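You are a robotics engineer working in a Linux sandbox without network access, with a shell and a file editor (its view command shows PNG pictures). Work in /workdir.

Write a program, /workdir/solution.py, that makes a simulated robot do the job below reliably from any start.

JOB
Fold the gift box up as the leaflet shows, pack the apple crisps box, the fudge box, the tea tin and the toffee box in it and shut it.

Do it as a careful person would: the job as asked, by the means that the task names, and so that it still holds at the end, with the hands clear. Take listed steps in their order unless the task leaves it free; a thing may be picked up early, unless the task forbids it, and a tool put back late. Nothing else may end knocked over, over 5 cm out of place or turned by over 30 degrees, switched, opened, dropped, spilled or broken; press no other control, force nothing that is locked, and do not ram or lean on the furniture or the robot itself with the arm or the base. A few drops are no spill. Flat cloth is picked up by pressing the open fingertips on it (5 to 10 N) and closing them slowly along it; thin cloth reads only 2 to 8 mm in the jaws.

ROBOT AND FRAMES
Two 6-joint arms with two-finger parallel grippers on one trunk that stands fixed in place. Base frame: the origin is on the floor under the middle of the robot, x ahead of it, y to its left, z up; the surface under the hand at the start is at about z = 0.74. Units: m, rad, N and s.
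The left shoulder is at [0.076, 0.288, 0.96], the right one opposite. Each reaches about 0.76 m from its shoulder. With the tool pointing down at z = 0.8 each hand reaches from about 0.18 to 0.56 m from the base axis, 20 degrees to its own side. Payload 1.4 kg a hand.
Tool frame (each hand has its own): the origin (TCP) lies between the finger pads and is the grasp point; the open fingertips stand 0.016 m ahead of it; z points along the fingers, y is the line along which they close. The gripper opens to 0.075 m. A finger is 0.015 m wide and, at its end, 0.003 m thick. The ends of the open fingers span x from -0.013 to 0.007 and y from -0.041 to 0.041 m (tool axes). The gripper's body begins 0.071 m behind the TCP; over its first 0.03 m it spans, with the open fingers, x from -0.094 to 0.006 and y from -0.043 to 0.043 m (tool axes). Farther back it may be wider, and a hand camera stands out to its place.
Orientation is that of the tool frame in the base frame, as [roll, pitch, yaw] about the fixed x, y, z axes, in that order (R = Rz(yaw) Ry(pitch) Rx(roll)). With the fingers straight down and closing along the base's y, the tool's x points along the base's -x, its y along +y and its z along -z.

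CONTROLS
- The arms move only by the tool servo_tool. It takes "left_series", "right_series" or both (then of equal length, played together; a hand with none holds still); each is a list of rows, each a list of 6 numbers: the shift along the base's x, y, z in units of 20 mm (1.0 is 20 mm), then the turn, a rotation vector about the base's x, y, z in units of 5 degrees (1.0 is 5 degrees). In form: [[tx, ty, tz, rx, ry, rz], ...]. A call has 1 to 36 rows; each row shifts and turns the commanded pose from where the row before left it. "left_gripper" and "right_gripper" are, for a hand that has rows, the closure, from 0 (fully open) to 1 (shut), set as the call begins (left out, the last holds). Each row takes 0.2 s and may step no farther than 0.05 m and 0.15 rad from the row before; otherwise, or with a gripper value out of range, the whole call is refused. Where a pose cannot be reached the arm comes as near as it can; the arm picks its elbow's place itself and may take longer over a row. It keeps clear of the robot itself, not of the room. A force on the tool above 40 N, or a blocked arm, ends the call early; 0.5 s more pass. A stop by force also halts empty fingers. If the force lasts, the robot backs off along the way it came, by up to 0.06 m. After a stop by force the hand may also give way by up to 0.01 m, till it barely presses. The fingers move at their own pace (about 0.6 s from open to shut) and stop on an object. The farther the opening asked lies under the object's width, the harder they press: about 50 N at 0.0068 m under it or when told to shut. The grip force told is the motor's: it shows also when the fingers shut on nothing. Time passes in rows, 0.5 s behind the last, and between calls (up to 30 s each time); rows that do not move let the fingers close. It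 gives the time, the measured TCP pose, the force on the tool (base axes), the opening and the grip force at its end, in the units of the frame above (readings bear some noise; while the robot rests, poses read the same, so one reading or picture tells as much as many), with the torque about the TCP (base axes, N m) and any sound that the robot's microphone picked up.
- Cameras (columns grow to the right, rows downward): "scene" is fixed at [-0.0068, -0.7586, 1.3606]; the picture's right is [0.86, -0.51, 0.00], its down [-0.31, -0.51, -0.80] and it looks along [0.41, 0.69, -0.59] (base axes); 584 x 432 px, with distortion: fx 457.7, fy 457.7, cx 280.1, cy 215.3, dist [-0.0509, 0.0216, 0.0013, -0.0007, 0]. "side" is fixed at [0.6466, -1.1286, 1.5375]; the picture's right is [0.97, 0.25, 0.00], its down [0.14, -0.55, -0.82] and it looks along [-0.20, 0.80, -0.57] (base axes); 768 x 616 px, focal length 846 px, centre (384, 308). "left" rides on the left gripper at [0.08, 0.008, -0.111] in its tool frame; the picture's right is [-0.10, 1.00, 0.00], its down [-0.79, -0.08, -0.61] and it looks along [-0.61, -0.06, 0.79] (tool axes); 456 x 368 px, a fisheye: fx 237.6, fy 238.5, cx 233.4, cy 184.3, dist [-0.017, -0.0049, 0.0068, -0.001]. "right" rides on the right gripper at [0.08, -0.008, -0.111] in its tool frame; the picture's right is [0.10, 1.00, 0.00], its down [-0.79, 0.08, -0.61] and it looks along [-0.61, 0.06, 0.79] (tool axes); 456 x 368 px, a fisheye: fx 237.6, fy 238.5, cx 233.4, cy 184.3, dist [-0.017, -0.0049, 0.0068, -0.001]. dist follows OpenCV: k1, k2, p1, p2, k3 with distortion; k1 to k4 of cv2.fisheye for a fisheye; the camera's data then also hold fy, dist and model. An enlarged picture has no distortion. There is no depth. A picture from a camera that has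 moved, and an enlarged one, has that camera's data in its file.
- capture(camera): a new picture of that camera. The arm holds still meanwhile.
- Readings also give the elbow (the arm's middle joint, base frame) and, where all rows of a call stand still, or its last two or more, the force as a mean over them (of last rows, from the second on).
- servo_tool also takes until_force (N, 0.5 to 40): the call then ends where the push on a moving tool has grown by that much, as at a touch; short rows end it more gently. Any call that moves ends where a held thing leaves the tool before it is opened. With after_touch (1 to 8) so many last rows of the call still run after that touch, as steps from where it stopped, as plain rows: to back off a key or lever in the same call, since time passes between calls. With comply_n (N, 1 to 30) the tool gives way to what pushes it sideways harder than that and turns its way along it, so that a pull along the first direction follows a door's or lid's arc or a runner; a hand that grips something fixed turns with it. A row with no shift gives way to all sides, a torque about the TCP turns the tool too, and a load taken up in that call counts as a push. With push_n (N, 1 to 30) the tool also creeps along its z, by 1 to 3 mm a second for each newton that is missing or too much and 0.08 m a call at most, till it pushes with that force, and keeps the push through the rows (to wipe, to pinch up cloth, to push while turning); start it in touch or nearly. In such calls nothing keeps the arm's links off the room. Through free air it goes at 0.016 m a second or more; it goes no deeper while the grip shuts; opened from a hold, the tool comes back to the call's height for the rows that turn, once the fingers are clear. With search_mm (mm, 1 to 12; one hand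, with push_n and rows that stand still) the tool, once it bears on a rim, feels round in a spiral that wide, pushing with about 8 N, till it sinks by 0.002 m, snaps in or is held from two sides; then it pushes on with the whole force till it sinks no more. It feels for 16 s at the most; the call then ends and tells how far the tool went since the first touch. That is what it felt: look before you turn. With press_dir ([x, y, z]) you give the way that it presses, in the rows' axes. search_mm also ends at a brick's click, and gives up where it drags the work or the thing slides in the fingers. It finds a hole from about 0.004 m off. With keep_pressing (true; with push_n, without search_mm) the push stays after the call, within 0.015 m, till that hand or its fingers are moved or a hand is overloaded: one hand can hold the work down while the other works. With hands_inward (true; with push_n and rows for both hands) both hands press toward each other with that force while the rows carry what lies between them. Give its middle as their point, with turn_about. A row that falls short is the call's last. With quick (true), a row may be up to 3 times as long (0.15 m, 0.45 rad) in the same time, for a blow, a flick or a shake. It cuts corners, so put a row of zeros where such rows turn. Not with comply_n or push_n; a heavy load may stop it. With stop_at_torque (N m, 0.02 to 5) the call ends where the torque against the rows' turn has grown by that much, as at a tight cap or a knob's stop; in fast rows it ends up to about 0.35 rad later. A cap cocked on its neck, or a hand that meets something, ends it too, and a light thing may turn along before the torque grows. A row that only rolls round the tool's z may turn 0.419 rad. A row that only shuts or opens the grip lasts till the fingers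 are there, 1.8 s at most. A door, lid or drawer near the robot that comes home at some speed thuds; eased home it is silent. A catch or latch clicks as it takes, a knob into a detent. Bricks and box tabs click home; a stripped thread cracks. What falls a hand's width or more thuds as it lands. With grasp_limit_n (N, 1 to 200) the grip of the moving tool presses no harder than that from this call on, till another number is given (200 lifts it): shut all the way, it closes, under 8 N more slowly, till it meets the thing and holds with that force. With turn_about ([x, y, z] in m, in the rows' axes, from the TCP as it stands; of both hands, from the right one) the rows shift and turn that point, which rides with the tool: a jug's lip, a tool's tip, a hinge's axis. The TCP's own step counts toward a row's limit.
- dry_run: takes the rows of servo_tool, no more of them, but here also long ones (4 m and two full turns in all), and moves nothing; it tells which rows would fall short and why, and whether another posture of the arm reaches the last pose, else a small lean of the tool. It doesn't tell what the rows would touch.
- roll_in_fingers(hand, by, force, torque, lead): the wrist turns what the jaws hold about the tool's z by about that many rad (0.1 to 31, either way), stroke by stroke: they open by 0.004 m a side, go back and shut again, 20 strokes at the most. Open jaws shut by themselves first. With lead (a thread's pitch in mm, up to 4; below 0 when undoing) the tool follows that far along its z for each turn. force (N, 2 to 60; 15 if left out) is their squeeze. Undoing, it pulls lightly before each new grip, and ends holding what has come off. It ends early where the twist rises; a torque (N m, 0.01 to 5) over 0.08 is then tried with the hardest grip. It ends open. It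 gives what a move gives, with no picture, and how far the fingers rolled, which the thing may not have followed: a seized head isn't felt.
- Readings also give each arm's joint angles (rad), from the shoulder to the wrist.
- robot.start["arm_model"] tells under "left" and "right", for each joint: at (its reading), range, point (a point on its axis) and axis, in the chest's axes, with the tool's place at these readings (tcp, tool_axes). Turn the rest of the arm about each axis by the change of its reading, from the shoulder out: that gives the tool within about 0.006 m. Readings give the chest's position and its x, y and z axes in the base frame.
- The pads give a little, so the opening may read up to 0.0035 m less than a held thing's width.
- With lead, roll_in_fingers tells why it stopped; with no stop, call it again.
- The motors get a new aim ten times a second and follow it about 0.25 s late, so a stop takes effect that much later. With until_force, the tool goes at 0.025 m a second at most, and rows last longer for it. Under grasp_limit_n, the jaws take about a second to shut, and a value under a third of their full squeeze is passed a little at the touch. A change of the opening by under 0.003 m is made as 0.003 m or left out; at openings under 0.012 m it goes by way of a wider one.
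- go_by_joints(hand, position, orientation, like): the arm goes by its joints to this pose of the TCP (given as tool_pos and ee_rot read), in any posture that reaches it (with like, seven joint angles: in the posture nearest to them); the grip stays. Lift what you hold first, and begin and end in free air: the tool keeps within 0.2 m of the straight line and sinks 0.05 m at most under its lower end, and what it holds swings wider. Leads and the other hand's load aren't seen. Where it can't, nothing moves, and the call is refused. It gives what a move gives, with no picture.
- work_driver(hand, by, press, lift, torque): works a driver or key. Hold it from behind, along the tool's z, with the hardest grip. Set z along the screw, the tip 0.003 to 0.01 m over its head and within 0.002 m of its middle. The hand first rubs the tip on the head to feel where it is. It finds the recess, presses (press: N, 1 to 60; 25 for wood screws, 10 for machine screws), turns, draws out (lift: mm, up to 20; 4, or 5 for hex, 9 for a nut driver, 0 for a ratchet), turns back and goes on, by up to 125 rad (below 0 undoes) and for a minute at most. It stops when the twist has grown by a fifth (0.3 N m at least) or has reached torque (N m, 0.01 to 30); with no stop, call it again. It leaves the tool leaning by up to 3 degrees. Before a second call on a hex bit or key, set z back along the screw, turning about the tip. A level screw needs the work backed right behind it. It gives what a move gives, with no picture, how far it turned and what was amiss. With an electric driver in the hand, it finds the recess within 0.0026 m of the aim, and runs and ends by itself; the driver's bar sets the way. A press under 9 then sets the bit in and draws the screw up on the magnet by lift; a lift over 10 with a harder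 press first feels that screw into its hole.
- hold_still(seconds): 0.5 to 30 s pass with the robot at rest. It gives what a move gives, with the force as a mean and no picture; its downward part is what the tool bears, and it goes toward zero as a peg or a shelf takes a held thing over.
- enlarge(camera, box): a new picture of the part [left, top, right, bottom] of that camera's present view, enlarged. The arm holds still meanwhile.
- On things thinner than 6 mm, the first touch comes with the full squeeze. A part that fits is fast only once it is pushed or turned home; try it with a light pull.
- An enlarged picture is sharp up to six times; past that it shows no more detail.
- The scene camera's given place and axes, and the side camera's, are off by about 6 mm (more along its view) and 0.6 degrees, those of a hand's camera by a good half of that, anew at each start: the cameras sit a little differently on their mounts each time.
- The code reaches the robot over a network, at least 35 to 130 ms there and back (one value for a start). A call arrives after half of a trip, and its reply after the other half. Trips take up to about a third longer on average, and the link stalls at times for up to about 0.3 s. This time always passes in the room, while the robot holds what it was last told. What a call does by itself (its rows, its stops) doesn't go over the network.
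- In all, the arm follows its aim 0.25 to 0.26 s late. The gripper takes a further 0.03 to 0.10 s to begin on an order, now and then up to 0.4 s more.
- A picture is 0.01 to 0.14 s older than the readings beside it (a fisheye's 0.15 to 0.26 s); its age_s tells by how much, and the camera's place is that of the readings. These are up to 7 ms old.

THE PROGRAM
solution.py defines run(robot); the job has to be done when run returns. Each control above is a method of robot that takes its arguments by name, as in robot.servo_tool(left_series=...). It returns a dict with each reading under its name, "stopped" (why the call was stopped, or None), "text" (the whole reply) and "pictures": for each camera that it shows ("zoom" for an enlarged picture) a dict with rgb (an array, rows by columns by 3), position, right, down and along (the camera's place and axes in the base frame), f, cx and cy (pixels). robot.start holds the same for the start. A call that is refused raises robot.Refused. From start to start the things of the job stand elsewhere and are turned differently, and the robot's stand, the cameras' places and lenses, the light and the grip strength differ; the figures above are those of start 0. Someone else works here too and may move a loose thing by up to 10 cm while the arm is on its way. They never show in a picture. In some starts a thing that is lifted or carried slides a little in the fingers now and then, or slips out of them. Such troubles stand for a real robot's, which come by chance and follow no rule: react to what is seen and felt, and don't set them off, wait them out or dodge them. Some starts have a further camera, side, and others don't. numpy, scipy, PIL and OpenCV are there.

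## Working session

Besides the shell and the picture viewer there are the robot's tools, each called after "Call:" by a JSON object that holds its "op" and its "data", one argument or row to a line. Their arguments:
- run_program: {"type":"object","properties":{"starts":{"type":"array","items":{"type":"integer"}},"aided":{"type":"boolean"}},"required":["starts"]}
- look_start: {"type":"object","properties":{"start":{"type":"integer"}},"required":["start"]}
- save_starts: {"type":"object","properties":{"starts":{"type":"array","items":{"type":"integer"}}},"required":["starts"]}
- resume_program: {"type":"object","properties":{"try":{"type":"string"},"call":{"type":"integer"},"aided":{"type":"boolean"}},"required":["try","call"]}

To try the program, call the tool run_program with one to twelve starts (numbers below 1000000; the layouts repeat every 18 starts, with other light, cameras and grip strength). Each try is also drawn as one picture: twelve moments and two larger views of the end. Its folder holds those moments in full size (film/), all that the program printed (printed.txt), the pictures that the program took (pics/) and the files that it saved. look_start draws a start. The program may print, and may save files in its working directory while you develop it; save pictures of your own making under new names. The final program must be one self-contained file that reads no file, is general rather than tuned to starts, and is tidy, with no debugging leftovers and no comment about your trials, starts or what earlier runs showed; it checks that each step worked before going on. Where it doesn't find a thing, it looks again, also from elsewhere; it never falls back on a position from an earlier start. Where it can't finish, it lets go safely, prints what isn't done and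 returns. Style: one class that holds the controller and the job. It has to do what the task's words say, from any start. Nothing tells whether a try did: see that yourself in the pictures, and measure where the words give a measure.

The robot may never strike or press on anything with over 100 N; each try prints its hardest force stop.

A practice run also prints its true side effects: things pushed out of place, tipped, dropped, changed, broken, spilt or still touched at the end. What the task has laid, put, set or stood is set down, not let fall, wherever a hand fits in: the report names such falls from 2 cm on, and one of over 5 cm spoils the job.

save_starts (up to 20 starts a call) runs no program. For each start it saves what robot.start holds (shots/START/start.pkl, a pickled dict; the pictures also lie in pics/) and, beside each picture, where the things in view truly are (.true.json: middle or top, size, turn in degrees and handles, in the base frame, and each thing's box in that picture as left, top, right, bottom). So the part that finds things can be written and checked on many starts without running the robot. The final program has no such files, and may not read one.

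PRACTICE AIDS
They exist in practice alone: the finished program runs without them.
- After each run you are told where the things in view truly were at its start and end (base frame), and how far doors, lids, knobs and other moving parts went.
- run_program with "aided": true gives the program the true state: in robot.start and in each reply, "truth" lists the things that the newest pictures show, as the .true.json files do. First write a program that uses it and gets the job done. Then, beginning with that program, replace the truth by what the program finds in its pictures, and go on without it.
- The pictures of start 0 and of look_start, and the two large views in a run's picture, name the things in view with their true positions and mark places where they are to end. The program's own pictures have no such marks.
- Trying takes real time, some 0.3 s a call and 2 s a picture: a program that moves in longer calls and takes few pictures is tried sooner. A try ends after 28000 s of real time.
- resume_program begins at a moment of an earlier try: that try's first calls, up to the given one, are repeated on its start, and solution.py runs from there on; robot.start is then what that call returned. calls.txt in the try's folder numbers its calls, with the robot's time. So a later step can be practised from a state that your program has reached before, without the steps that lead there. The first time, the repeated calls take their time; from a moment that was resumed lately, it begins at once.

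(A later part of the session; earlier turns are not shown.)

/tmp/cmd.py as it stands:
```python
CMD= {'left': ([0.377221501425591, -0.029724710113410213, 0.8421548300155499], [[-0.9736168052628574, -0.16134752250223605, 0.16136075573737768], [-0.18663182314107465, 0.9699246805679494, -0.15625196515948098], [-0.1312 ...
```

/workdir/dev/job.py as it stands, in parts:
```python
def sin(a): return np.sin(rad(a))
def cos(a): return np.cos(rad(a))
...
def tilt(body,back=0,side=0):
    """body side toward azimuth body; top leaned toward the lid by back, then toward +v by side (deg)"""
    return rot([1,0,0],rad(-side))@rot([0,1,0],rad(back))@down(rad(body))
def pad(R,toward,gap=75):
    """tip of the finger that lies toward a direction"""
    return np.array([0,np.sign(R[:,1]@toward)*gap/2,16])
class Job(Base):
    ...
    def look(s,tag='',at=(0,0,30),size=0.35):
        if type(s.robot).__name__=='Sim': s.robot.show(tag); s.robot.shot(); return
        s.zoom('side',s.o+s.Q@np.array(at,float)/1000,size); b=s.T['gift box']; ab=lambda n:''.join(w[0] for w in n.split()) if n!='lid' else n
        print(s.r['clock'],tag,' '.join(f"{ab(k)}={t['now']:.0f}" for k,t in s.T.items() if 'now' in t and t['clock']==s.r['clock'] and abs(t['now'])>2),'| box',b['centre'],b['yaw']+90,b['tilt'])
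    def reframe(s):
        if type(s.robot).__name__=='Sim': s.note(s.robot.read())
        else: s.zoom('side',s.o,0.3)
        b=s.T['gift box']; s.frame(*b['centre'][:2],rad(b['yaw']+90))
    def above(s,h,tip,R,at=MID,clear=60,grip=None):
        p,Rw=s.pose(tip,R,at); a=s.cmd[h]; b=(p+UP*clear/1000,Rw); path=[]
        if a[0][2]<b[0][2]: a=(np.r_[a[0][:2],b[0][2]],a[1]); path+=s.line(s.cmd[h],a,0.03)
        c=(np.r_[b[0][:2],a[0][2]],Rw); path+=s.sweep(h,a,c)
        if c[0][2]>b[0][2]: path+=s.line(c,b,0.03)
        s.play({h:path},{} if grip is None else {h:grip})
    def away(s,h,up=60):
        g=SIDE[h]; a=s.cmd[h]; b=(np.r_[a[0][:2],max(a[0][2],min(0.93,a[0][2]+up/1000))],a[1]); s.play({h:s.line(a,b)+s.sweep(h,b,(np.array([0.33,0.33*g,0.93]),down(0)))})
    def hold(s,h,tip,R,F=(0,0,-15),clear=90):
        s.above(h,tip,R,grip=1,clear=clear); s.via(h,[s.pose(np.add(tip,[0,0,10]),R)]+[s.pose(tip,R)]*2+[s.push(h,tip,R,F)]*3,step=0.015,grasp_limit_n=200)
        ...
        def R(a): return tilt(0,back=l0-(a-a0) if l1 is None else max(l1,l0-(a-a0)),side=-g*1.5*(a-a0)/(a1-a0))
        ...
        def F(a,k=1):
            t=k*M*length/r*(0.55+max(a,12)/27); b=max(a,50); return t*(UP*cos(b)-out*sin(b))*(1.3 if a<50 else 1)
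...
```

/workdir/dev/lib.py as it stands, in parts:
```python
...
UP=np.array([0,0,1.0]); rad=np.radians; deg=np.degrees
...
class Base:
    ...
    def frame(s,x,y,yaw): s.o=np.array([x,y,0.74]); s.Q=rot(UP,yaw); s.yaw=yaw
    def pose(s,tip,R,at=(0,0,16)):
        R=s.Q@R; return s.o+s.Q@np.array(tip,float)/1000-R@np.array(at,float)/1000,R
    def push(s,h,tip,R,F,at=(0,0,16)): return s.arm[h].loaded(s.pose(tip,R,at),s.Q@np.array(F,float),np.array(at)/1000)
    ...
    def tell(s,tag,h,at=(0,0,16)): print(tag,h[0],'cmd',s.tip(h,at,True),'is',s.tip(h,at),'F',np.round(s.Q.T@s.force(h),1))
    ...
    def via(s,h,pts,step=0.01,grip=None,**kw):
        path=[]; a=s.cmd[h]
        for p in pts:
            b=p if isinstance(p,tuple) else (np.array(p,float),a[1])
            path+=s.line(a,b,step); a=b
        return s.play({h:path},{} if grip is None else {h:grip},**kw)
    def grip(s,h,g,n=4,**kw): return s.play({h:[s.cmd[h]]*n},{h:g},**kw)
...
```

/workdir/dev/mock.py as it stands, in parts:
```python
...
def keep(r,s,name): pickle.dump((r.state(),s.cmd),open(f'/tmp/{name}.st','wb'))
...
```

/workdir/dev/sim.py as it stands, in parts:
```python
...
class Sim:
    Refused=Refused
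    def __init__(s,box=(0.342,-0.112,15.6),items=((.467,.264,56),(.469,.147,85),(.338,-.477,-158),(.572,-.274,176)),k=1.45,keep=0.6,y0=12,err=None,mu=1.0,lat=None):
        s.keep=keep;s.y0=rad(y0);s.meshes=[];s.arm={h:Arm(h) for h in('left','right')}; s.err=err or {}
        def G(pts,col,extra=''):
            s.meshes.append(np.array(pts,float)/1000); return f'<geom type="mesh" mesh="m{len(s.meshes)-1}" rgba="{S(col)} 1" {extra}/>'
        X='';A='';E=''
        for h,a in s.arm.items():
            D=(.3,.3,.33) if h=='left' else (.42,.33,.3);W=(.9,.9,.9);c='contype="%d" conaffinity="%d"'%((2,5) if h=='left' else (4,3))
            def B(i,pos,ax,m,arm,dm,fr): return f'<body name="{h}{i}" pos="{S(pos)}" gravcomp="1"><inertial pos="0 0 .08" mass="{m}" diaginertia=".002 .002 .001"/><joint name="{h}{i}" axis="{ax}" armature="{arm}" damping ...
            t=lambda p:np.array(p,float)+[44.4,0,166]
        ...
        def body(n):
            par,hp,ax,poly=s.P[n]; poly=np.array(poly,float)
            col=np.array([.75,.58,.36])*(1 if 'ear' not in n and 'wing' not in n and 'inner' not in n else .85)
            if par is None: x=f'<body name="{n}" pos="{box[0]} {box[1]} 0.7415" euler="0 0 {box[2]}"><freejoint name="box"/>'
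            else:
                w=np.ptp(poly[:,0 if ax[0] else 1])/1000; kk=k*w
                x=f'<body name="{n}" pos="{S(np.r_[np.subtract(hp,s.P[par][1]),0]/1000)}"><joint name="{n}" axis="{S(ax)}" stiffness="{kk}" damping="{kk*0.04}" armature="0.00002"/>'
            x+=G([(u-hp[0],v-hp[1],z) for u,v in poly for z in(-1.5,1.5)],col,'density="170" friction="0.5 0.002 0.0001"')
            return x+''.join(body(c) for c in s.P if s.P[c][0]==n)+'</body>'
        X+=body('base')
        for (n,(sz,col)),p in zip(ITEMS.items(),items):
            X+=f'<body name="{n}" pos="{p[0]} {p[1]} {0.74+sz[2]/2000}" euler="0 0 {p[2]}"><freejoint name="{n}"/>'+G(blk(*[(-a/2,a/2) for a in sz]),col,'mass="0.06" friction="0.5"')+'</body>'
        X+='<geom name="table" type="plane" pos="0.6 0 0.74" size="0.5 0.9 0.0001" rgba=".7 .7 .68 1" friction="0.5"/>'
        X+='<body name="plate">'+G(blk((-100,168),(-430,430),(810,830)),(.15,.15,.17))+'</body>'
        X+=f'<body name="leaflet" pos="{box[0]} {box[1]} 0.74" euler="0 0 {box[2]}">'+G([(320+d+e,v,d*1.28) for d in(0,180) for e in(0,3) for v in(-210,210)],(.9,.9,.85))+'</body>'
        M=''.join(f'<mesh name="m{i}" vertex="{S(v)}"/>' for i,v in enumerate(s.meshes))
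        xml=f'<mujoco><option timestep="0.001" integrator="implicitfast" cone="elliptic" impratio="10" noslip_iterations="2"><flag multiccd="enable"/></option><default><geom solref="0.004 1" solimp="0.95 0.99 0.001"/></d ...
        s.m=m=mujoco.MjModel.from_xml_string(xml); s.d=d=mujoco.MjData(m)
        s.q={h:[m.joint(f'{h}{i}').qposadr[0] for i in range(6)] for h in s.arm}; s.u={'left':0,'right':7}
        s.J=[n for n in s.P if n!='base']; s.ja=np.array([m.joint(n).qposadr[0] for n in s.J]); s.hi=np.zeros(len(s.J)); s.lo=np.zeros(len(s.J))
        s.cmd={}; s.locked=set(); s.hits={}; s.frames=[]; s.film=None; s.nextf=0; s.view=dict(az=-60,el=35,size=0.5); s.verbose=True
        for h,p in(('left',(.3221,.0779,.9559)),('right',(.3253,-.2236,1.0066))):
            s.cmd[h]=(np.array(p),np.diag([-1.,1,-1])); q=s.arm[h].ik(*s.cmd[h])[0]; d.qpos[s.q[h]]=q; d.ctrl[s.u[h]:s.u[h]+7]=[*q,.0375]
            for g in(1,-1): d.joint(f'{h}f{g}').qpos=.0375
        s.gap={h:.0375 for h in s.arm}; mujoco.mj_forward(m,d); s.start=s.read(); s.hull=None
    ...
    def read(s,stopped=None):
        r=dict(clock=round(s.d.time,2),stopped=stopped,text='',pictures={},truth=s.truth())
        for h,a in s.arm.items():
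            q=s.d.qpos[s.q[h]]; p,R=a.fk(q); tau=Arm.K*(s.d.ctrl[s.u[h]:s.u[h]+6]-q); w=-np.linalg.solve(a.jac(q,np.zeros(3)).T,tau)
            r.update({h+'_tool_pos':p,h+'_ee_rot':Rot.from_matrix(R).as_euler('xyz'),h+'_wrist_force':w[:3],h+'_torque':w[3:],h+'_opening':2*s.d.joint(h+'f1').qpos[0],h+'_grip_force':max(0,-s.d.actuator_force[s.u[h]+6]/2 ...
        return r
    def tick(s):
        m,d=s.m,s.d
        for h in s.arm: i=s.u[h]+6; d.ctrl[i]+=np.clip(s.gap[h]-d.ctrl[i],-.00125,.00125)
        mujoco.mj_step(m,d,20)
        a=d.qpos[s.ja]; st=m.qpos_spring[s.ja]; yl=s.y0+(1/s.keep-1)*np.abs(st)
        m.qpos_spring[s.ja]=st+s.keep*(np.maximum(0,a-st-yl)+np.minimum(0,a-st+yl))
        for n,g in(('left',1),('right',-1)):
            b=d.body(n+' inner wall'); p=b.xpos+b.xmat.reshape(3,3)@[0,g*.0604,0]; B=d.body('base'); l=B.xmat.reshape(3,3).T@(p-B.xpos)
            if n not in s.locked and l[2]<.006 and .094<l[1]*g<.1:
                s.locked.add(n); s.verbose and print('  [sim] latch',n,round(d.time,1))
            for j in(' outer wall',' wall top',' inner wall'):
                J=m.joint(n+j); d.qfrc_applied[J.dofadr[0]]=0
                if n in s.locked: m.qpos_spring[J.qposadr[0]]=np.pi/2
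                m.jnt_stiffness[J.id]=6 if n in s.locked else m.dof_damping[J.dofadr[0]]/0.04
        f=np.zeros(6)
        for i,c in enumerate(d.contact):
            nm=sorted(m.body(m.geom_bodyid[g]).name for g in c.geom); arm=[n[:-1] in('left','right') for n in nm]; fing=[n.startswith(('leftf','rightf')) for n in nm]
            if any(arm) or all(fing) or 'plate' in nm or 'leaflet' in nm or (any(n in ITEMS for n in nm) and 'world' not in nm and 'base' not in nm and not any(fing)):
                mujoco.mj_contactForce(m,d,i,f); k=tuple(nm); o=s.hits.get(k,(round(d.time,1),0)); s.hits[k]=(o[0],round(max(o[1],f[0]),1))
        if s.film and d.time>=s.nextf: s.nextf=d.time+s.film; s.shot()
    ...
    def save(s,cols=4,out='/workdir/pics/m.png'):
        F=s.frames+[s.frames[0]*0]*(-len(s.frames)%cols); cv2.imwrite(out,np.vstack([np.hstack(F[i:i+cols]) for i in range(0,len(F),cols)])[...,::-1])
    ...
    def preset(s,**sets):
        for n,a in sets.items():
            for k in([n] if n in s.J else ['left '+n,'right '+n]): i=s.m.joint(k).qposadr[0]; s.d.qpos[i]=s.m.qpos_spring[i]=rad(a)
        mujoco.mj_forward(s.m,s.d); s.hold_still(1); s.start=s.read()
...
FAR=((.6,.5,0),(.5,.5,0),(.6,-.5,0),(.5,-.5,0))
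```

```bash
cd /workdir && cat dev/lib.py; cat dev/mock.py; cat dev/mk.sh
```

```text
import numpy as np, cv2, pickle
from scipy.spatial.transform import Rotation as Rot
np.set_printoptions(precision=4,suppress=True,linewidth=200)
UP=np.array([0,0,1.0]); rad=np.radians; deg=np.degrees
def unit(v):
    v=np.asarray(v,float); return v/np.linalg.norm(v)
def rot(axis,a): return Rot.from_rotvec(unit(axis)*a).as_matrix()
def rvec(R): return Rot.from_matrix(R).as_rotvec()
def orient(z,x):
    z=unit(z); x=unit(np.asarray(x,float)-z*np.dot(x,z)); return np.stack([x,np.cross(z,x),z],1)
def down(yaw): return orient(-UP,[-np.cos(yaw),-np.sin(yaw),0])
def wrap(a): return (a+np.pi)%(2*np.pi)-np.pi
LO=np.array([-2.58,-1.535,0.0,-1.294,-1.535,-2.059]); HI=np.array([2.58,2.059,2.81,1.776,1.535,2.059])
class Arm:
    """closed-form model in own angles: heading, shoulder (from vertical), elbow bend, wrist pitch, wrist yaw, roll"""
    L1,L2,L3=0.264,0.2523,0.074
    W=np.array([-0.0444,0,-0.166])
    def __init__(s,name):
        s.name=name; s.sg=1 if name=='left' else -1
        s.base=np.array([0.06,0.3*s.sg,0.96]); s.x=np.zeros(18); s.tamed=0
    K=np.array([80,80,80,10,10,10.])
    def jac(s,q,at):
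        pts,ax,p,R=s.frames(q); c=p+R@at
        return np.array([np.r_[np.cross(a,c-b),a] for a,b in zip(ax,pts)]).T
    def loaded(s,pose,F,at):
        q=s.ik(*pose)[0]; return s.fk(q+s.jac(q,at)[:3].T@F/s.K)
    def true(s,p,R):
        p,R=s.fk(s.ik(p,R)[0]+s.x[:6]); B=Rot.from_rotvec(s.x[9:12]).as_matrix()
        return s.base+B@(p-s.base)+s.x[6:9],B@R
    def read(s,p,R):
        B=Rot.from_rotvec(s.x[9:12]).as_matrix()
        q,m=s.ik(s.base+B.T@(p-s.x[6:9]-s.base),B.T@R)
        return s.fk(q-s.x[:6])
    def frames(s,q):
        Rh=rot(UP,q[0]); Y=[0,1,0]
        p2=s.base+Rh[:,0]*0.02
        p3=p2+Rh@rot(Y,q[1])@UP*s.L1
        p4=p3+Rh@rot(Y,q[1]+q[2])@UP*s.L2
        R4=Rh@rot(Y,q[1]+q[2]+q[3]); w=p4+R4[:,2]*s.L3
        R5=R4@rot([1,0,0],q[4]); R=R5@rot(UP,q[5])
        return [s.base,p2,p3,p4,w,w],[UP,Rh[:,1],Rh[:,1],Rh[:,1],R4[:,0],R5[:,2]],w-R@s.W,R
    def fk(s,q): return s.frames(q)[2:]
    def ik(s,p,R):
        w=p+R@s.W-s.base; h=np.arctan2(w[1],w[0]); Q=rot(UP,-h)@R; z=Q[:,2]
        q5=-np.arcsin(np.clip(z[1],-1,1)); t=np.arctan2(z[0],z[2])%(2*np.pi)
        M=(rot([0,1,0],t)@rot([1,0,0],q5)).T@Q; q6=np.arctan2(M[1,0],M[0,0])
        a=np.hypot(w[0],w[1])-0.02-s.L3*np.sin(t); b=w[2]-s.L3*np.cos(t); d=np.hypot(a,b)
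        c=(d*d-s.L1**2-s.L2**2)/(2*s.L1*s.L2); q3=np.arccos(np.clip(c,-1,1))
        q2=np.arctan2(a,b)-np.arctan2(s.L2*np.sin(q3),s.L1+s.L2*np.cos(q3))
        q=np.array([h,q2,q3,wrap(t-q2-q3),q5,q6])
        m=min(np.min(q-LO),np.min(HI-q),(s.L1+s.L2-d)*10)
        s.room=np.r_[q-LO,HI-q,(s.L1+s.L2-d)*10]
        return q,m
    HULL=np.array([[x,y,z] for x,ys,z in((.102,.026,-.1),(.102,.026,-.14),(-.095,.062,-.06),(.007,.062,-.06),(0,.04,.016)) for y in(-ys,ys)])
    def slack(s,p,R):
        s.ik(p,R); c=p+s.HULL@R.T
        return np.r_[s.room-0.04,10*np.maximum(c[:,0]-0.195,c[:,2]-0.86)]
    def tame(s,p,R):
        tip=p+R[:,2]*0.016; turn=lambda w:(lambda Q:(tip-Q[:,2]*0.016,Q))(Rot.from_rotvec(w).as_matrix()@R); w=np.zeros(3)
        for _ in range(30):
            g=s.slack(*turn(w)); bad=g<-0.002
            if not bad.any(): break
            J=np.array([(s.slack(*turn(w+d))-g)[bad]/0.01 for d in np.eye(3)*0.01]).T
            d=-J.T@np.linalg.solve(J@J.T+0.01*np.eye(len(J)),g[bad]); w=w+d*min(1,0.04/np.linalg.norm(d))
        s.tamed=max(s.tamed,deg(np.linalg.norm(w)))
        return turn(w)
class Base:
    def __init__(s,robot,cal={}):
        s.robot=robot; s.r=robot.start; s.arm={h:Arm(h) for h in('left','right')}
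        for h in cal: s.arm[h].x=np.array(cal[h])
        s.cmd={h:s.meas(h) for h in s.arm}; s.T={}; s.log=[]; s.cams=dict(robot.start.get('pictures',{}))
    def meas(s,h): return s.arm[h].true(np.array(s.r[h+'_tool_pos'],float),Rot.from_euler('xyz',s.r[h+'_ee_rot']).as_matrix())
    def frame(s,x,y,yaw): s.o=np.array([x,y,0.74]); s.Q=rot(UP,yaw); s.yaw=yaw
    def pose(s,tip,R,at=(0,0,16)):
        R=s.Q@R; return s.o+s.Q@np.array(tip,float)/1000-R@np.array(at,float)/1000,R
    def push(s,h,tip,R,F,at=(0,0,16)): return s.arm[h].loaded(s.pose(tip,R,at),s.Q@np.array(F,float),np.array(at)/1000)
    def dump(s): pickle.dump(s.log,open('log.pkl','wb'))
    def tip(s,h,at=(0,0,16),cmd=False):
        p,R=s.cmd[h] if cmd else s.meas(h); return np.round(s.Q.T@(p+R@np.array(at,float)/1000-s.o)*1000,1)
    def tell(s,tag,h,at=(0,0,16)): print(tag,h[0],'cmd',s.tip(h,at,True),'is',s.tip(h,at),'F',np.round(s.Q.T@s.force(h),1))
    def see(s,tip,size=0.3,cam='side',parts=()):
        s.zoom(cam,s.o+s.Q@np.array(tip,float)/1000,size)
        now={k:t['now'] for k,t in s.T.items() if 'now' in t and t['clock']==s.r['clock'] and abs(t['now'])>1}
        b=s.T['gift box']; print('   t',s.r['clock'],now,'box',b['centre'],b['yaw'],b['tilt'])
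    def force(s,h): return np.array(s.r.get(h+'_mean force',s.r[h+'_wrist_force']))
    def play(s,paths,grip={},**kw):
        for h in paths:
            A=s.arm[h]; out=[s.cmd[h]]; A.tamed=0
            for b in paths[h]: out+=s.line(out[-1],A.tame(*b),0.045,0.14)
            paths[h]=out[1:]
            if A.tamed>8: print('tamed',h,s.r['clock'],round(A.tamed))
        n=max(len(v) for v in paths.values())
        paths={h:list(v)+[v[-1]]*(n-len(v)) for h,v in paths.items()}
        for i in range(0,n,36):
            a=dict(kw)
            for h,v in paths.items():
                p,R=s.arm[h].read(*s.cmd[h]); rows=[]
                for b in v[i:i+36]:
                    p1,R1=s.arm[h].read(*b)
                    rows.append([float(x) for x in np.r_[(p1-p)/0.02,deg(rvec(R1@R.T))/5]]); p,R=p1,R1
                a[h+'_series']=rows; s.cmd[h]=b
                if h in grip and i==0: a[h+'_gripper']=float(grip[h])
            s.r=s.robot.servo_tool(**a)
            s.log.append(dict(r={k:v for k,v in s.r.items() if k not in('text','pictures')},cmd={h:s.arm[h].read(*s.cmd[h]) for h in s.arm}))
            odd=[l for l in s.r['text'].split('\n') if l and not l.startswith(('clock','left_','right_','chest','left joints','right joints'))]
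            if odd: print('TEXT',s.r['clock'],odd)
            for h in paths:
                if h+' hand out of reach' in s.r['text']: s.cmd[h]=s.meas(h)
            if s.r['stopped']:
                print('STOP',s.r['clock'],s.r['stopped'])
                for h in paths: s.cmd[h]=s.meas(h)
                return False
        return True
    def line(s,a,b,step=0.02,turn=0.12):
        rv=rvec(b[1]@a[1].T); n=int(max(1,np.ceil(np.linalg.norm(b[0]-a[0])/step),np.ceil(np.linalg.norm(rv)/turn)))
        return [(a[0]+(b[0]-a[0])*k/n,Rot.from_rotvec(rv*k/n).as_matrix()@a[1]) for k in range(1,n+1)]
    def sweep(s,h,a,b,step=0.035):
        A=s.arm[h]; a=A.tame(*a); b=A.tame(*b); q0,_=A.ik(*a); q1,m=A.ik(*b)
        n=int(max(1,np.ceil(np.linalg.norm(b[0]-a[0])/step)))
        while True:
            out=[(a[0]+(b[0]-a[0])*k/n,A.fk(q0+(q1-q0)*k/n)[1]) for k in range(1,n)]+[b]
            if max(np.linalg.norm(rvec(y[1]@x[1].T)) for x,y in zip([a]+out,out))<0.14: return out
            n+=1
    def go(s,h,p,R=None,step=0.02,grip=None,**kw):
        R=s.cmd[h][1] if R is None else R
        return s.play({h:s.line(s.cmd[h],(np.array(p,float),R),step)},{} if grip is None else {h:grip},**kw)
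    def travel(s,h,p,R,grip=None):
        return s.play({h:s.sweep(h,s.cmd[h],(np.array(p,float),R))},{} if grip is None else {h:grip})
    def via(s,h,pts,step=0.01,grip=None,**kw):
        path=[]; a=s.cmd[h]
        for p in pts:
            b=p if isinstance(p,tuple) else (np.array(p,float),a[1])
            path+=s.line(a,b,step); a=b
        return s.play({h:path},{} if grip is None else {h:grip},**kw)
    def grip(s,h,g,n=4,**kw): return s.play({h:[s.cmd[h]]*n},{h:g},**kw)
    def note(s,r):
        s.r={**s.r,**r}
        for t in r.get('truth') or []: s.T[t['name'].replace('gift box ','')]=dict(t,clock=s.r['clock'])
    def snap(s,cam):
        s.note(s.robot.capture(camera=cam)); return s.r['pictures'][cam]
    def zoom(s,cam,P,size):
        if cam not in s.cams: s.cams[cam]=s.snap(cam)
        c=s.cams[cam]
        d=np.array(P)-c['position']; z=d@c['along']; H,W=c['rgb'].shape[:2]
        x=c['cx']+c['f']*(d@c['right'])/z; y=c['cy']+c['f']*(d@c['down'])/z; w=c['f']*size/z/2; hh=w*H/W
        s.note(s.robot.enlarge(camera=cam,box=[int(max(0,x-w)),int(max(0,y-hh)),int(min(W,x+w)),int(min(H,y+hh))])); return s.r['pictures']['zoom']
    def park(s,h):
        return np.array([0.22,0.45*s.arm[h].sg,0.98]),down(0.6*s.arm[h].sg)
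CAL0={'right':[*rad([-0.25,0.33,0.89,1.38,-0.94,1.51]),0.01116,-0.00166,-0.00012,*rad([-0.02,-0.61,-0.25])]+[0]*6,
'left':[*rad([0.56,0.14,0.31,-5.78,2.52,0.33]),-0.02405,0.00182,0.00172,*rad([0.2,-0.62,0.56])]+[0]*6}
def tool(body,lean_to=0,lean=0):
    """box-frame orientation: body side toward azimuth body; the tool's top leans by lean toward azimuth lean_to (deg)"""
    a=rad(lean_to); return rot([-np.sin(a),np.cos(a),0],rad(lean))@down(rad(body))
import sys,time,pickle; sys.path.insert(0,'/workdir/dev')
from sim import *
from lib import *
CMD={}
exec(open('/workdir/dev/job.py').read())
def keep(r,s,name): pickle.dump((r.state(),s.cmd),open(f'/tmp/{name}.st','wb'))
def load(r,s,name):
    st,s.cmd=pickle.load(open(f'/tmp/{name}.st','rb')); r.restore(st); s.r=r.start; s.reframe()
#!/bin/bash
# mk.sh eN [run call]  -> solution.py ; with run+call, embeds the commanded poses at that call as CMD
cd /workdir
python3 - "$2" "$3" > /tmp/cmd.py <<'EOF2'
import sys,pickle
run,call=sys.argv[1:3]
if run:
    t=[float(l.split()[1]) for l in open(f'runs/{run}/calls.txt') if l.split()[0]==call][0]
    L=[l for l in pickle.load(open(f'runs/{run}/log.pkl','rb')) if l['r']['clock']<=t+0.06]
    print('CMD=',{h:(v[0].tolist(),v[1].tolist()) for h,v in L[-1]['cmd'].items()})
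else: print('CMD={}')
EOF2
cat dev/lib.py /tmp/cmd.py dev/job.py dev/$1.py > solution.py; python3 -m py_compile solution.py
```

```bash
cd /workdir && python3 - <<'EOF'
s=open('dev/sim.py').read()
s=s.replace("k=1.45,keep=0.6,y0=12,err=None,mu=1.0,lat=None","k=1.15,keep=0.55,y0=12,err=None,mu=0.5,lat=None")
s=s.replace("kk=k*w\n","kk=k*w/rad(y0)\n").replace('damping="{kk*0.04}"','damping="{kk*0.008}"')
s=s.replace("s.hi=np.zeros(len(s.J));","s.ji=np.array([m.joint(n).id for n in s.J]); s.k0=m.jnt_stiffness[s.ji].copy(); s.hi=np.zeros(len(s.J));")
s=s.replace("m.qpos_spring[s.ja]=st+s.keep*(np.maximum(0,a-st-yl)+np.minimum(0,a-st+yl))",
"m.qpos_spring[s.ja]=st+s.keep*np.maximum(0,a-st-yl)+np.minimum(0,a-st+rad(15)); m.jnt_stiffness[s.ji]=s.k0*s.y0/np.where(a>st,yl,rad(15))")
s=s.replace("""                m.jnt_stiffness[J.id]=6 if n in s.locked else m.dof_damping[J.dofadr[0]]/0.04
""","""                if n in s.locked: m.jnt_stiffness[J.id]=6
""")
s=s.replace("mujoco.mj_step(m,d,20)\n        a=","for _ in range(5): mujoco.mj_step(m,d,4); s.creases()\n        s.watch()\n    def creases(s):\n        m,d=s.m,s.d\n        a=")
s=s.replace("        f=np.zeros(6)\n        for i,c in enumerate(d.contact):","    def watch(s):\n        m,d=s.m,s.d; f=np.zeros(6)\n        for i,c in enumerate(d.contact):")
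s=s.replace('rgba=".7 .7 .68 1" friction="0.5"','rgba=".7 .7 .68 1" friction="0.4" priority="1"')
open('dev/sim.py','w').write(s)
EOF
cat dev/e21.py
```

```text
def run(robot,cal=CAL0):
    s=Job(robot,cal); s.resume(.387,-.083,8.3); h='right'
    s.hold_wall('left',23,14,92,-8,-54,35); s.reframe(); s.tell('held','left'); s.dump()
    s.roll_side(h); s.dump()
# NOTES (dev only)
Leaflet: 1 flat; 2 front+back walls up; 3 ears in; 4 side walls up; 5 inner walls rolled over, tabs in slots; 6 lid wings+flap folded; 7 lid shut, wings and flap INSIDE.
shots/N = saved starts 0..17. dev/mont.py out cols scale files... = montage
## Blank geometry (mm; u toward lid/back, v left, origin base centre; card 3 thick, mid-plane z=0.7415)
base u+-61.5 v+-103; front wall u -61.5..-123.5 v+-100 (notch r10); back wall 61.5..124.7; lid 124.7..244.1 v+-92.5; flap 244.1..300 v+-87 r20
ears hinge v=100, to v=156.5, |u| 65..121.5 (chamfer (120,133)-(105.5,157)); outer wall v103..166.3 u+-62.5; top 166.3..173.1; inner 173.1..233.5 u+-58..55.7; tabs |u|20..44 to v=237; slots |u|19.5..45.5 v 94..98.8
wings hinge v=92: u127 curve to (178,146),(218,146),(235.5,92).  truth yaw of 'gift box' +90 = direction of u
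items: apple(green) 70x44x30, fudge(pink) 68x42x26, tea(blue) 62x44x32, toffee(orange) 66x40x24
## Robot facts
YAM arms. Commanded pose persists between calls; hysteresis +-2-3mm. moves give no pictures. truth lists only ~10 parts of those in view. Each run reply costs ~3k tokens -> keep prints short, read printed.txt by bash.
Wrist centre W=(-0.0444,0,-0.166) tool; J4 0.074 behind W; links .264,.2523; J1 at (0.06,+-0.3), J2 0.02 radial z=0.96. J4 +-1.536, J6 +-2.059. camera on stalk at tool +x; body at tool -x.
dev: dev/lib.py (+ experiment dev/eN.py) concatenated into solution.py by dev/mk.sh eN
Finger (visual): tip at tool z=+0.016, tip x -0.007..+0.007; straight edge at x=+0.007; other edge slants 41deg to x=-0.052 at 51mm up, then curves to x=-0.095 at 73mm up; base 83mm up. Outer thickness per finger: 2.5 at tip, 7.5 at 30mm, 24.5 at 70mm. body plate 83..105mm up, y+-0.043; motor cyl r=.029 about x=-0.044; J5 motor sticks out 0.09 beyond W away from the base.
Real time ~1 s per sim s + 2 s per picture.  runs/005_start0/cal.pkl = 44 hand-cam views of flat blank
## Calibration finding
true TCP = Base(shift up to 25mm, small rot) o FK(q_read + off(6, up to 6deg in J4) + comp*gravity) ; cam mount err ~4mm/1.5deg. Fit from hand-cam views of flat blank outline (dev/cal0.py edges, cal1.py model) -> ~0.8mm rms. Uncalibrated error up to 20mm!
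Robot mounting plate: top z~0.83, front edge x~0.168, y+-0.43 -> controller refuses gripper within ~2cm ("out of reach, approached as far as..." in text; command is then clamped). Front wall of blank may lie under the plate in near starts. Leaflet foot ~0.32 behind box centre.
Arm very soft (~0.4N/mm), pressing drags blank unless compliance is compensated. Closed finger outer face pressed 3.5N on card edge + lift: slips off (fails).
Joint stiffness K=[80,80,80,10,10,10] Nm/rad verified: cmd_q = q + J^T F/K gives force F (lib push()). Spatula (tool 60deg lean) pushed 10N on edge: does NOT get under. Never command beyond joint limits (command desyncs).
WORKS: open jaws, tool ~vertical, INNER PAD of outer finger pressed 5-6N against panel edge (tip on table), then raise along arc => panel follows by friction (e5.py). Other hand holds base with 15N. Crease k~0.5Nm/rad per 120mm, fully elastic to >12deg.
Springback (ear,start0): set ~ 0.6*(max-12deg) (57->26,85->44,109->58,127->69,145->80,162->90), no creep. ~1.45 Nm/rad per m crease.
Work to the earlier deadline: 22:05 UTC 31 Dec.
## Plan
0 find blank, calibrate, clear items. 1 back ears set 90 on table. 2 raise back wall by ear handle. 3 front wall overfold, front ears. 4 side walls roll over. 5 pack. 6 wings, flap, lid.
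```

```bash
cd /workdir && cat >> dev/job.py <<'EOF'
    def lift_side(s,h,U=-5,back=-20,top=56,N=3.5):
        g=SIDE[h]; out=np.array([0,g,0.]); R=tilt(0,back=back,side=16*g); at=pad(R,out,60); L=130.5
        P=lambda a,r:np.array([U,103*g,0])+r*(out*cos(a)+UP*sin(a)); F=lambda a,n,t:-n*(out*cos(a)+UP*sin(a))+t*(UP*cos(a)-out*sin(a))
        s.above(h,P(0,L+13)+2*UP,R,at,grip=0.2)
        s.via(h,[s.pose(P(0,L+13)+2*UP,R,at)]+[s.push(h,P(0,L+13),R,-6*UP,at)]*2+[s.push(h,P(0,L+1),R,-3*UP,at)]*2+[s.push(h,P(0,L),R,-3.5*UP-n*out,at) for n in(N/3,N*2/3,N,N)],step=0.015); s.tell('edge',h,at)
        s.via(h,[s.push(h,P(a,L-1-a/5),R,F(a,N*max(0.1,1-a/50),1.3),at) for a in range(0,top+1,2)],step=0.012); s.look('up')
        s.via(h,[s.pose(P(a,L+r),R,at) for a,r in((top-8,-5),(top-16,8),(top-24,20))],step=0.02); s.look('free')
    def roll(s,h,U=-5,back=-20,M=0.135,r=46,look=True):
        g=SIDE[h]; R=lambda l:tilt(0,back=back,side=l*g); V=lambda p:np.array([0,p[0]*g,p[1]]); e=lambda a:np.array([cos(a),sin(a)])
        def W(p,l,gap,F): return s.push(h,V(p)+[U,0,0],R(l),V(F),pad(R(0),[0,-g,0],gap))
        A=lambda a,r=64+r:np.array([103,1.5])+r*e(a)+3*e(a-90)
        s.above(h,V(A(8,150))+[U,0,0],R(35),grip=1,clear=70)
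        s.via(h,[W(A(8,150),35,0,(0,0))]+[W(A(a,64+r+max(0,40-a)*.6),35,0,1.3*e(a+90)*min(1,a/40)) for a in range(14,75,5)],step=0.015); s.tell('74',h); s.look('roll')
        B=lambda f:np.array([103-f/180*7,65])+r*e(90+f)+2.5*e(f)
        s.via(h,[W(A(74),35,52,1.3*e(164))]*2+[W(A(a),35,52,1.3*e(a+90)) for a in(80,85,90)]+[W(B(f),35,52,M*1000/r*e(180+f)) for f in range(10,91,10)]+[W(B(90),35,52,M*1000/r*e(270))]*2,grip=1-52/75,step=0.015); s.tell('f90',h,pad(R(0),[0,-g,0],52)); s.look('roll')
        for f,l in((105,30),(120,24),(135,17),(150,10),(165,4),(178,0)):
            p=B(f); gap=(104.5-p[0])/cos(l); F=M*1000/r*e(180+f)+[-1.5-3*-cos(f)*2,0]
            s.via(h,[W(p,l,gap,F)]*2,grip=1-gap/75,step=0.015,grasp_limit_n=200); look and s.look('f%d'%f)
        s.grip(h,1); s.look('shut')
EOF
cat > /tmp/t.py <<'EOF'
exec(open('/workdir/dev/mock.py').read())
r=Sim((.38,0,0),FAR); r.preset(**{'back wall':91,'front wall':84,'back ear':80,'front ear':76}); r.view=dict(az=-170,el=15,size=0.36,at=(0,-.12,.07))
s=Job(r); s.frame(.38,0,0); s.away('left'); s.away('right')
H=([-10,45,4],tilt(0,back=-25,side=18)); s.hold('left',*H); s.reframe(); s.lift_side('right'); keep(r,s,'a'); s.roll('right'); print(r.hits); r.save()
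EOF
python3 /tmp/t.py
```

```text
tamed left 7.7 9
edge r cmd [ -14.5 -219.7   -3.2] is [  -4.3 -234.4    3.1] F [-0.4 -4.4  7.3]
23.5 up fw=84 bw=88 lid=-2 lbe=80 lfe=76 rbe=80 rfe=76 | box [378.0, -1.0] -0.9 0.0
25.2 free fw=84 bw=88 lid=-2 lbe=80 lfe=76 rbe=80 rfe=76 | box [377.0, -1.0] -0.9 0.0
74 r cmd [  -4.6 -131.1  110.3] is [  -5.  -131.5  109.1] F [-0.  -0.9 -1.3]
30.8 roll fw=84 bw=88 lid=-2 lbe=80 lfe=76 rbe=80 rfe=76 | box [377.0, -1.0] -1.0 0.0
f90 r cmd [-13.9 -61.9  54.1] is [ -6.9 -53.9  69.6] F [-0.8 -1.1  6.2]
34.7 roll fw=90 bw=90 lid=-4 lbe=80 lfe=76 rbe=86 rfe=72 | box [377.0, -1.0] -1.0 0.0
35.6 f105 fw=89 bw=88 lid=-3 lbe=80 lfe=76 rbe=93 rfe=74 | box [376.0, -2.0] -1.0 0.0
36.5 f120 fw=92 bw=88 lbe=80 lfe=76 rbe=99 rfe=69 | box [376.0, -2.0] -1.0 0.0
37.4 f135 fw=86 bw=88 lid=-2 lbe=80 lfe=76 rbe=102 rfe=73 | box [376.0, -2.0] -1.0 0.0
38.3 f150 fw=84 bw=88 lid=-2 lbe=80 lfe=76 rbe=107 rfe=76 | box [376.0, -2.0] -1.0 0.0
39.2 f165 fw=84 bw=88 lbe=80 lfe=76 rbe=113 rfe=76 | box [376.0, -2.0] -1.0 0.0
40.1 f178 fw=84 bw=88 lbe=80 lfe=76 rbe=118 rfe=76 | box [376.0, -2.0] -0.9 0.0
41.4 shut fw=84 bw=87 lbe=80 lfe=76 rbe=113 rfe=76 | box [374.0, -1.0] -1.5 0.0
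{('left3', 'lid flap'): (10.3, np.float64(0.6))}
```

View /workdir/pics/m.png

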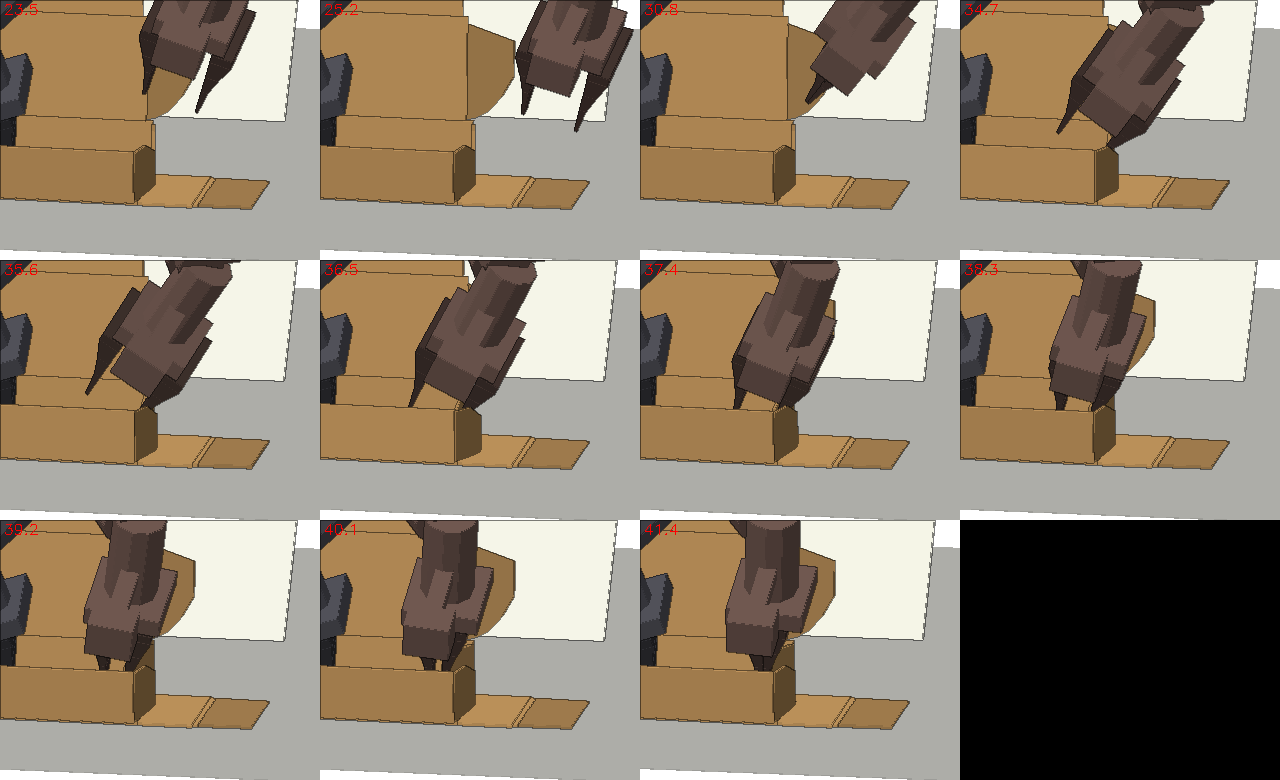

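```bash
cd /workdir && cat > /tmp/t.py <<'EOF'
exec(open('/workdir/dev/mock.py').read())
r=Sim((.38,0,0),FAR); r.preset(**{'back wall':91,'front wall':84,'back ear':80,'front ear':76,'right outer wall':20}); r.view=dict(az=-175,el=25,size=0.30,at=(0,-.12,.07))
s=Job(r); s.frame(.38,0,0); s.away('left'); s.away('right')
H=([-10,45,4],tilt(0,back=-25,side=18)); s.hold('left',*H); s.reframe(); keep(r,s,'a'); s.roll('right'); print(r.hits); r.save()
EOF
python3 /tmp/t.py
```

```text
tamed left 7.7 9
74 r cmd [  -4.6 -131.1  110.3] is [  -6.4 -137.4  104.4] F [ 0.  -2.2 -1.5]
18.0 roll fw=84 bw=88 lbe=80 lfe=76 rbe=88 rfe=86 row=71 rwt=5 riw=5 | box [377.0, -1.0] -1.2 0.0
f90 r cmd [-13.9 -62.   54. ] is [ -4.6 -63.   62.2] F [ 0.2 -3.2  4.8]
21.9 roll fw=84 bw=88 lid=-2 lbe=80 lfe=76 rbe=90 rfe=90 row=90 rwt=89 riw=10 | box [377.0, -1.0] -1.2 0.0
22.8 f105 fw=84 bw=88 lid=-2 lbe=80 lfe=76 rbe=90 rfe=90 row=90 rwt=94 riw=11 | box [377.0, -1.0] -1.2 0.0
23.7 f120 fw=84 bw=88 lid=-2 lbe=80 lfe=76 rbe=90 rfe=90 row=90 rwt=96 riw=22 | box [377.0, -1.0] -1.2 0.0
24.6 f135 fw=84 bw=88 lid=-2 lbe=80 lfe=76 rbe=90 rfe=90 row=90 rwt=96 riw=37 | box [377.0, -1.0] -1.1 0.0
25.5 f150 fw=84 bw=88 lid=-2 lbe=80 lfe=76 rbe=90 rfe=90 row=90 rwt=96 riw=52 | box [377.0, -1.0] -1.1 0.0
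26.4 f165 fw=84 bw=88 lid=-2 lbe=80 lfe=76 rbe=90 rfe=90 row=90 rwt=95 riw=67 | box [377.0, -1.0] -1.1 0.0
27.3 f178 fw=84 bw=88 lid=-2 lbe=80 lfe=76 rbe=90 rfe=90 row=90 rwt=95 riw=80 | box [377.0, -0.0] -1.1 0.0
  [sim] latch right 27.3
28.6 shut fw=84 bw=88 lbe=80 lfe=76 rbe=90 rfe=90 row=90 rwt=90 riw=90 | box [377.0, 1.0] -1.1 0.0
{('left3', 'lid flap'): (10.4, np.float64(0.4))}
```

View /workdir/pics/m.png

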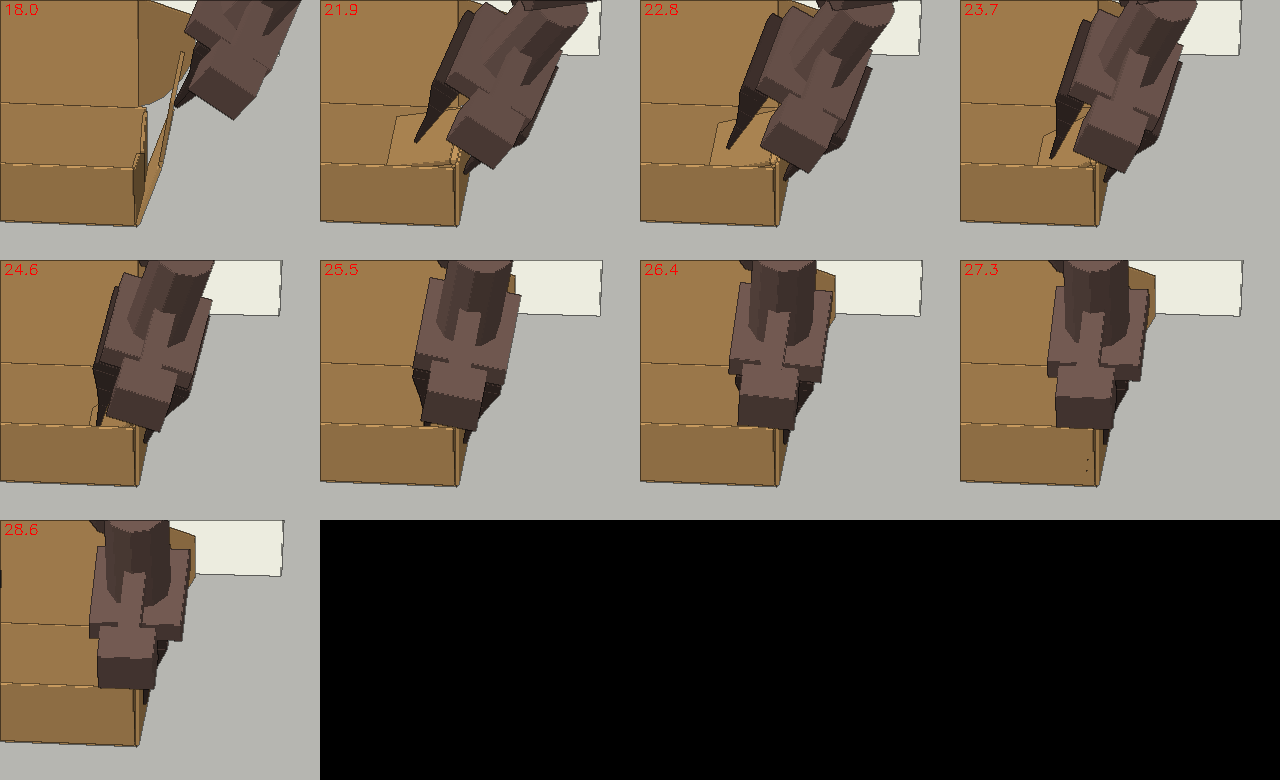

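```bash
cd /workdir && cat > /tmp/t.py <<'EOF'
exec(open('/workdir/dev/mock.py').read())
fw=float(sys.argv[1])
r=Sim((.38,0,0),FAR); r.preset(**{'back wall':91,'front wall':fw,'back ear':80,'front ear':76,'right outer wall':20}); r.view=dict(az=-175,el=25,size=0.30,at=(0,-.12,.07))
s=Job(r); s.frame(.38,0,0); s.away('left'); s.away('right')
H=([-10,45,4],tilt(0,back=-25,side=18)); s.hold('left',*H); s.reframe(); s.roll('right'); print(r.hits)
EOF
for a in 41 57 70 78; do python3 /tmp/t.py $a > /tmp/o$a.txt & done; wait; for a in 41 57 70 78; do grep -E "roll|f135|f178|shut|latch" /tmp/o$a.txt | sed 's/lbe=80 lfe=76//'; done; nproc
```

```text
18.0 roll fw=41 bw=88 lid=-2  rbe=88 rfe=76 row=71 rwt=5 riw=4 | box [377.0, -1.0] -1.1 0.0
21.9 roll fw=36 bw=88 lid=-2  rbe=90 rfe=108 row=90 rwt=70 riw=23 | box [377.0, -1.0] -1.2 0.0
24.6 f135 fw=34 bw=85  rbe=116 rfe=110 row=93 rwt=28 riw=86 | box [372.0, 0.0] -0.1 0.1
27.3 f178 fw=33 bw=84 lid=-9  rbe=114 rfe=108 row=93 rwt=16 riw=102 | box [368.0, 1.0] 0.5 0.0
28.6 shut fw=34 bw=83 lid=-3  rbe=90 rfe=91 row=90 rwt=46 riw=133 | box [369.0, 3.0] -0.1 0.1
18.0 roll fw=57 bw=88 lid=-2  rbe=88 rfe=78 row=71 rwt=5 riw=5 | box [377.0, -1.0] -1.1 0.0
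21.9 roll fw=57 bw=88 lid=-2  rbe=90 rfe=95 row=90 rwt=35 riw=62 | box [377.0, -1.0] -1.2 0.0
24.6 f135 fw=58 bw=88 lid=-2  rbe=90 rfe=90 row=89 rwt=21 riw=107 | box [376.0, 0.0] -1.1 0.0
27.3 f178 fw=58 bw=88  rbe=90 rfe=90 row=90 rwt=30 riw=137 | box [377.0, 0.0] -1.0 0.0
28.6 shut fw=57 bw=88  rbe=90 rfe=91 row=90 rwt=34 riw=145 | box [378.0, 3.0] -0.5 0.0
18.0 roll fw=70 bw=88 lid=-2  rbe=88 rfe=82 row=71 rwt=5 riw=4 | box [377.0, -2.0] -1.5 0.0
21.9 roll fw=71 bw=88 lid=-2  rbe=90 rfe=96 row=90 rwt=49 riw=54 | box [376.0, -3.0] -1.6 0.0
24.6 f135 fw=70 bw=88 lid=-2  rbe=90 rfe=89 row=88 rwt=34 riw=101 | box [376.0, -3.0] -1.6 0.0
27.3 f178 fw=71 bw=88 lid=-3  rbe=90 rfe=92 row=90 rwt=38 riw=133 | box [375.0, -1.0] -1.7 0.0
28.6 shut fw=71 bw=88 lid=-2  rbe=90 rfe=90 row=90 rwt=40 riw=139 | box [376.0, -0.0] -1.6 0.0
18.0 roll fw=78 bw=88  rbe=88 rfe=84 row=70 rwt=5 riw=5 | box [377.0, -1.0] -1.2 0.0
21.9 roll fw=79 bw=88 lid=-2  rbe=90 rfe=94 row=90 rwt=69 riw=32 | box [376.0, -1.0] -1.2 0.0
24.6 f135 fw=80 bw=88 lid=-2  rbe=90 rfe=91 row=88 rwt=71 riw=65 | box [376.0, -1.0] -1.1 0.0
27.3 f178 fw=80 bw=88 lid=-2  rbe=90 rfe=92 row=90 rwt=68 riw=106 | box [376.0, -1.0] -1.1 0.0
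  [sim] latch right 27.3
28.6 shut fw=80 bw=88 lid=-2  rbe=90 rfe=90 row=90 rwt=90 riw=91 | box [377.0, 1.0] -1.2 0.0
2
```

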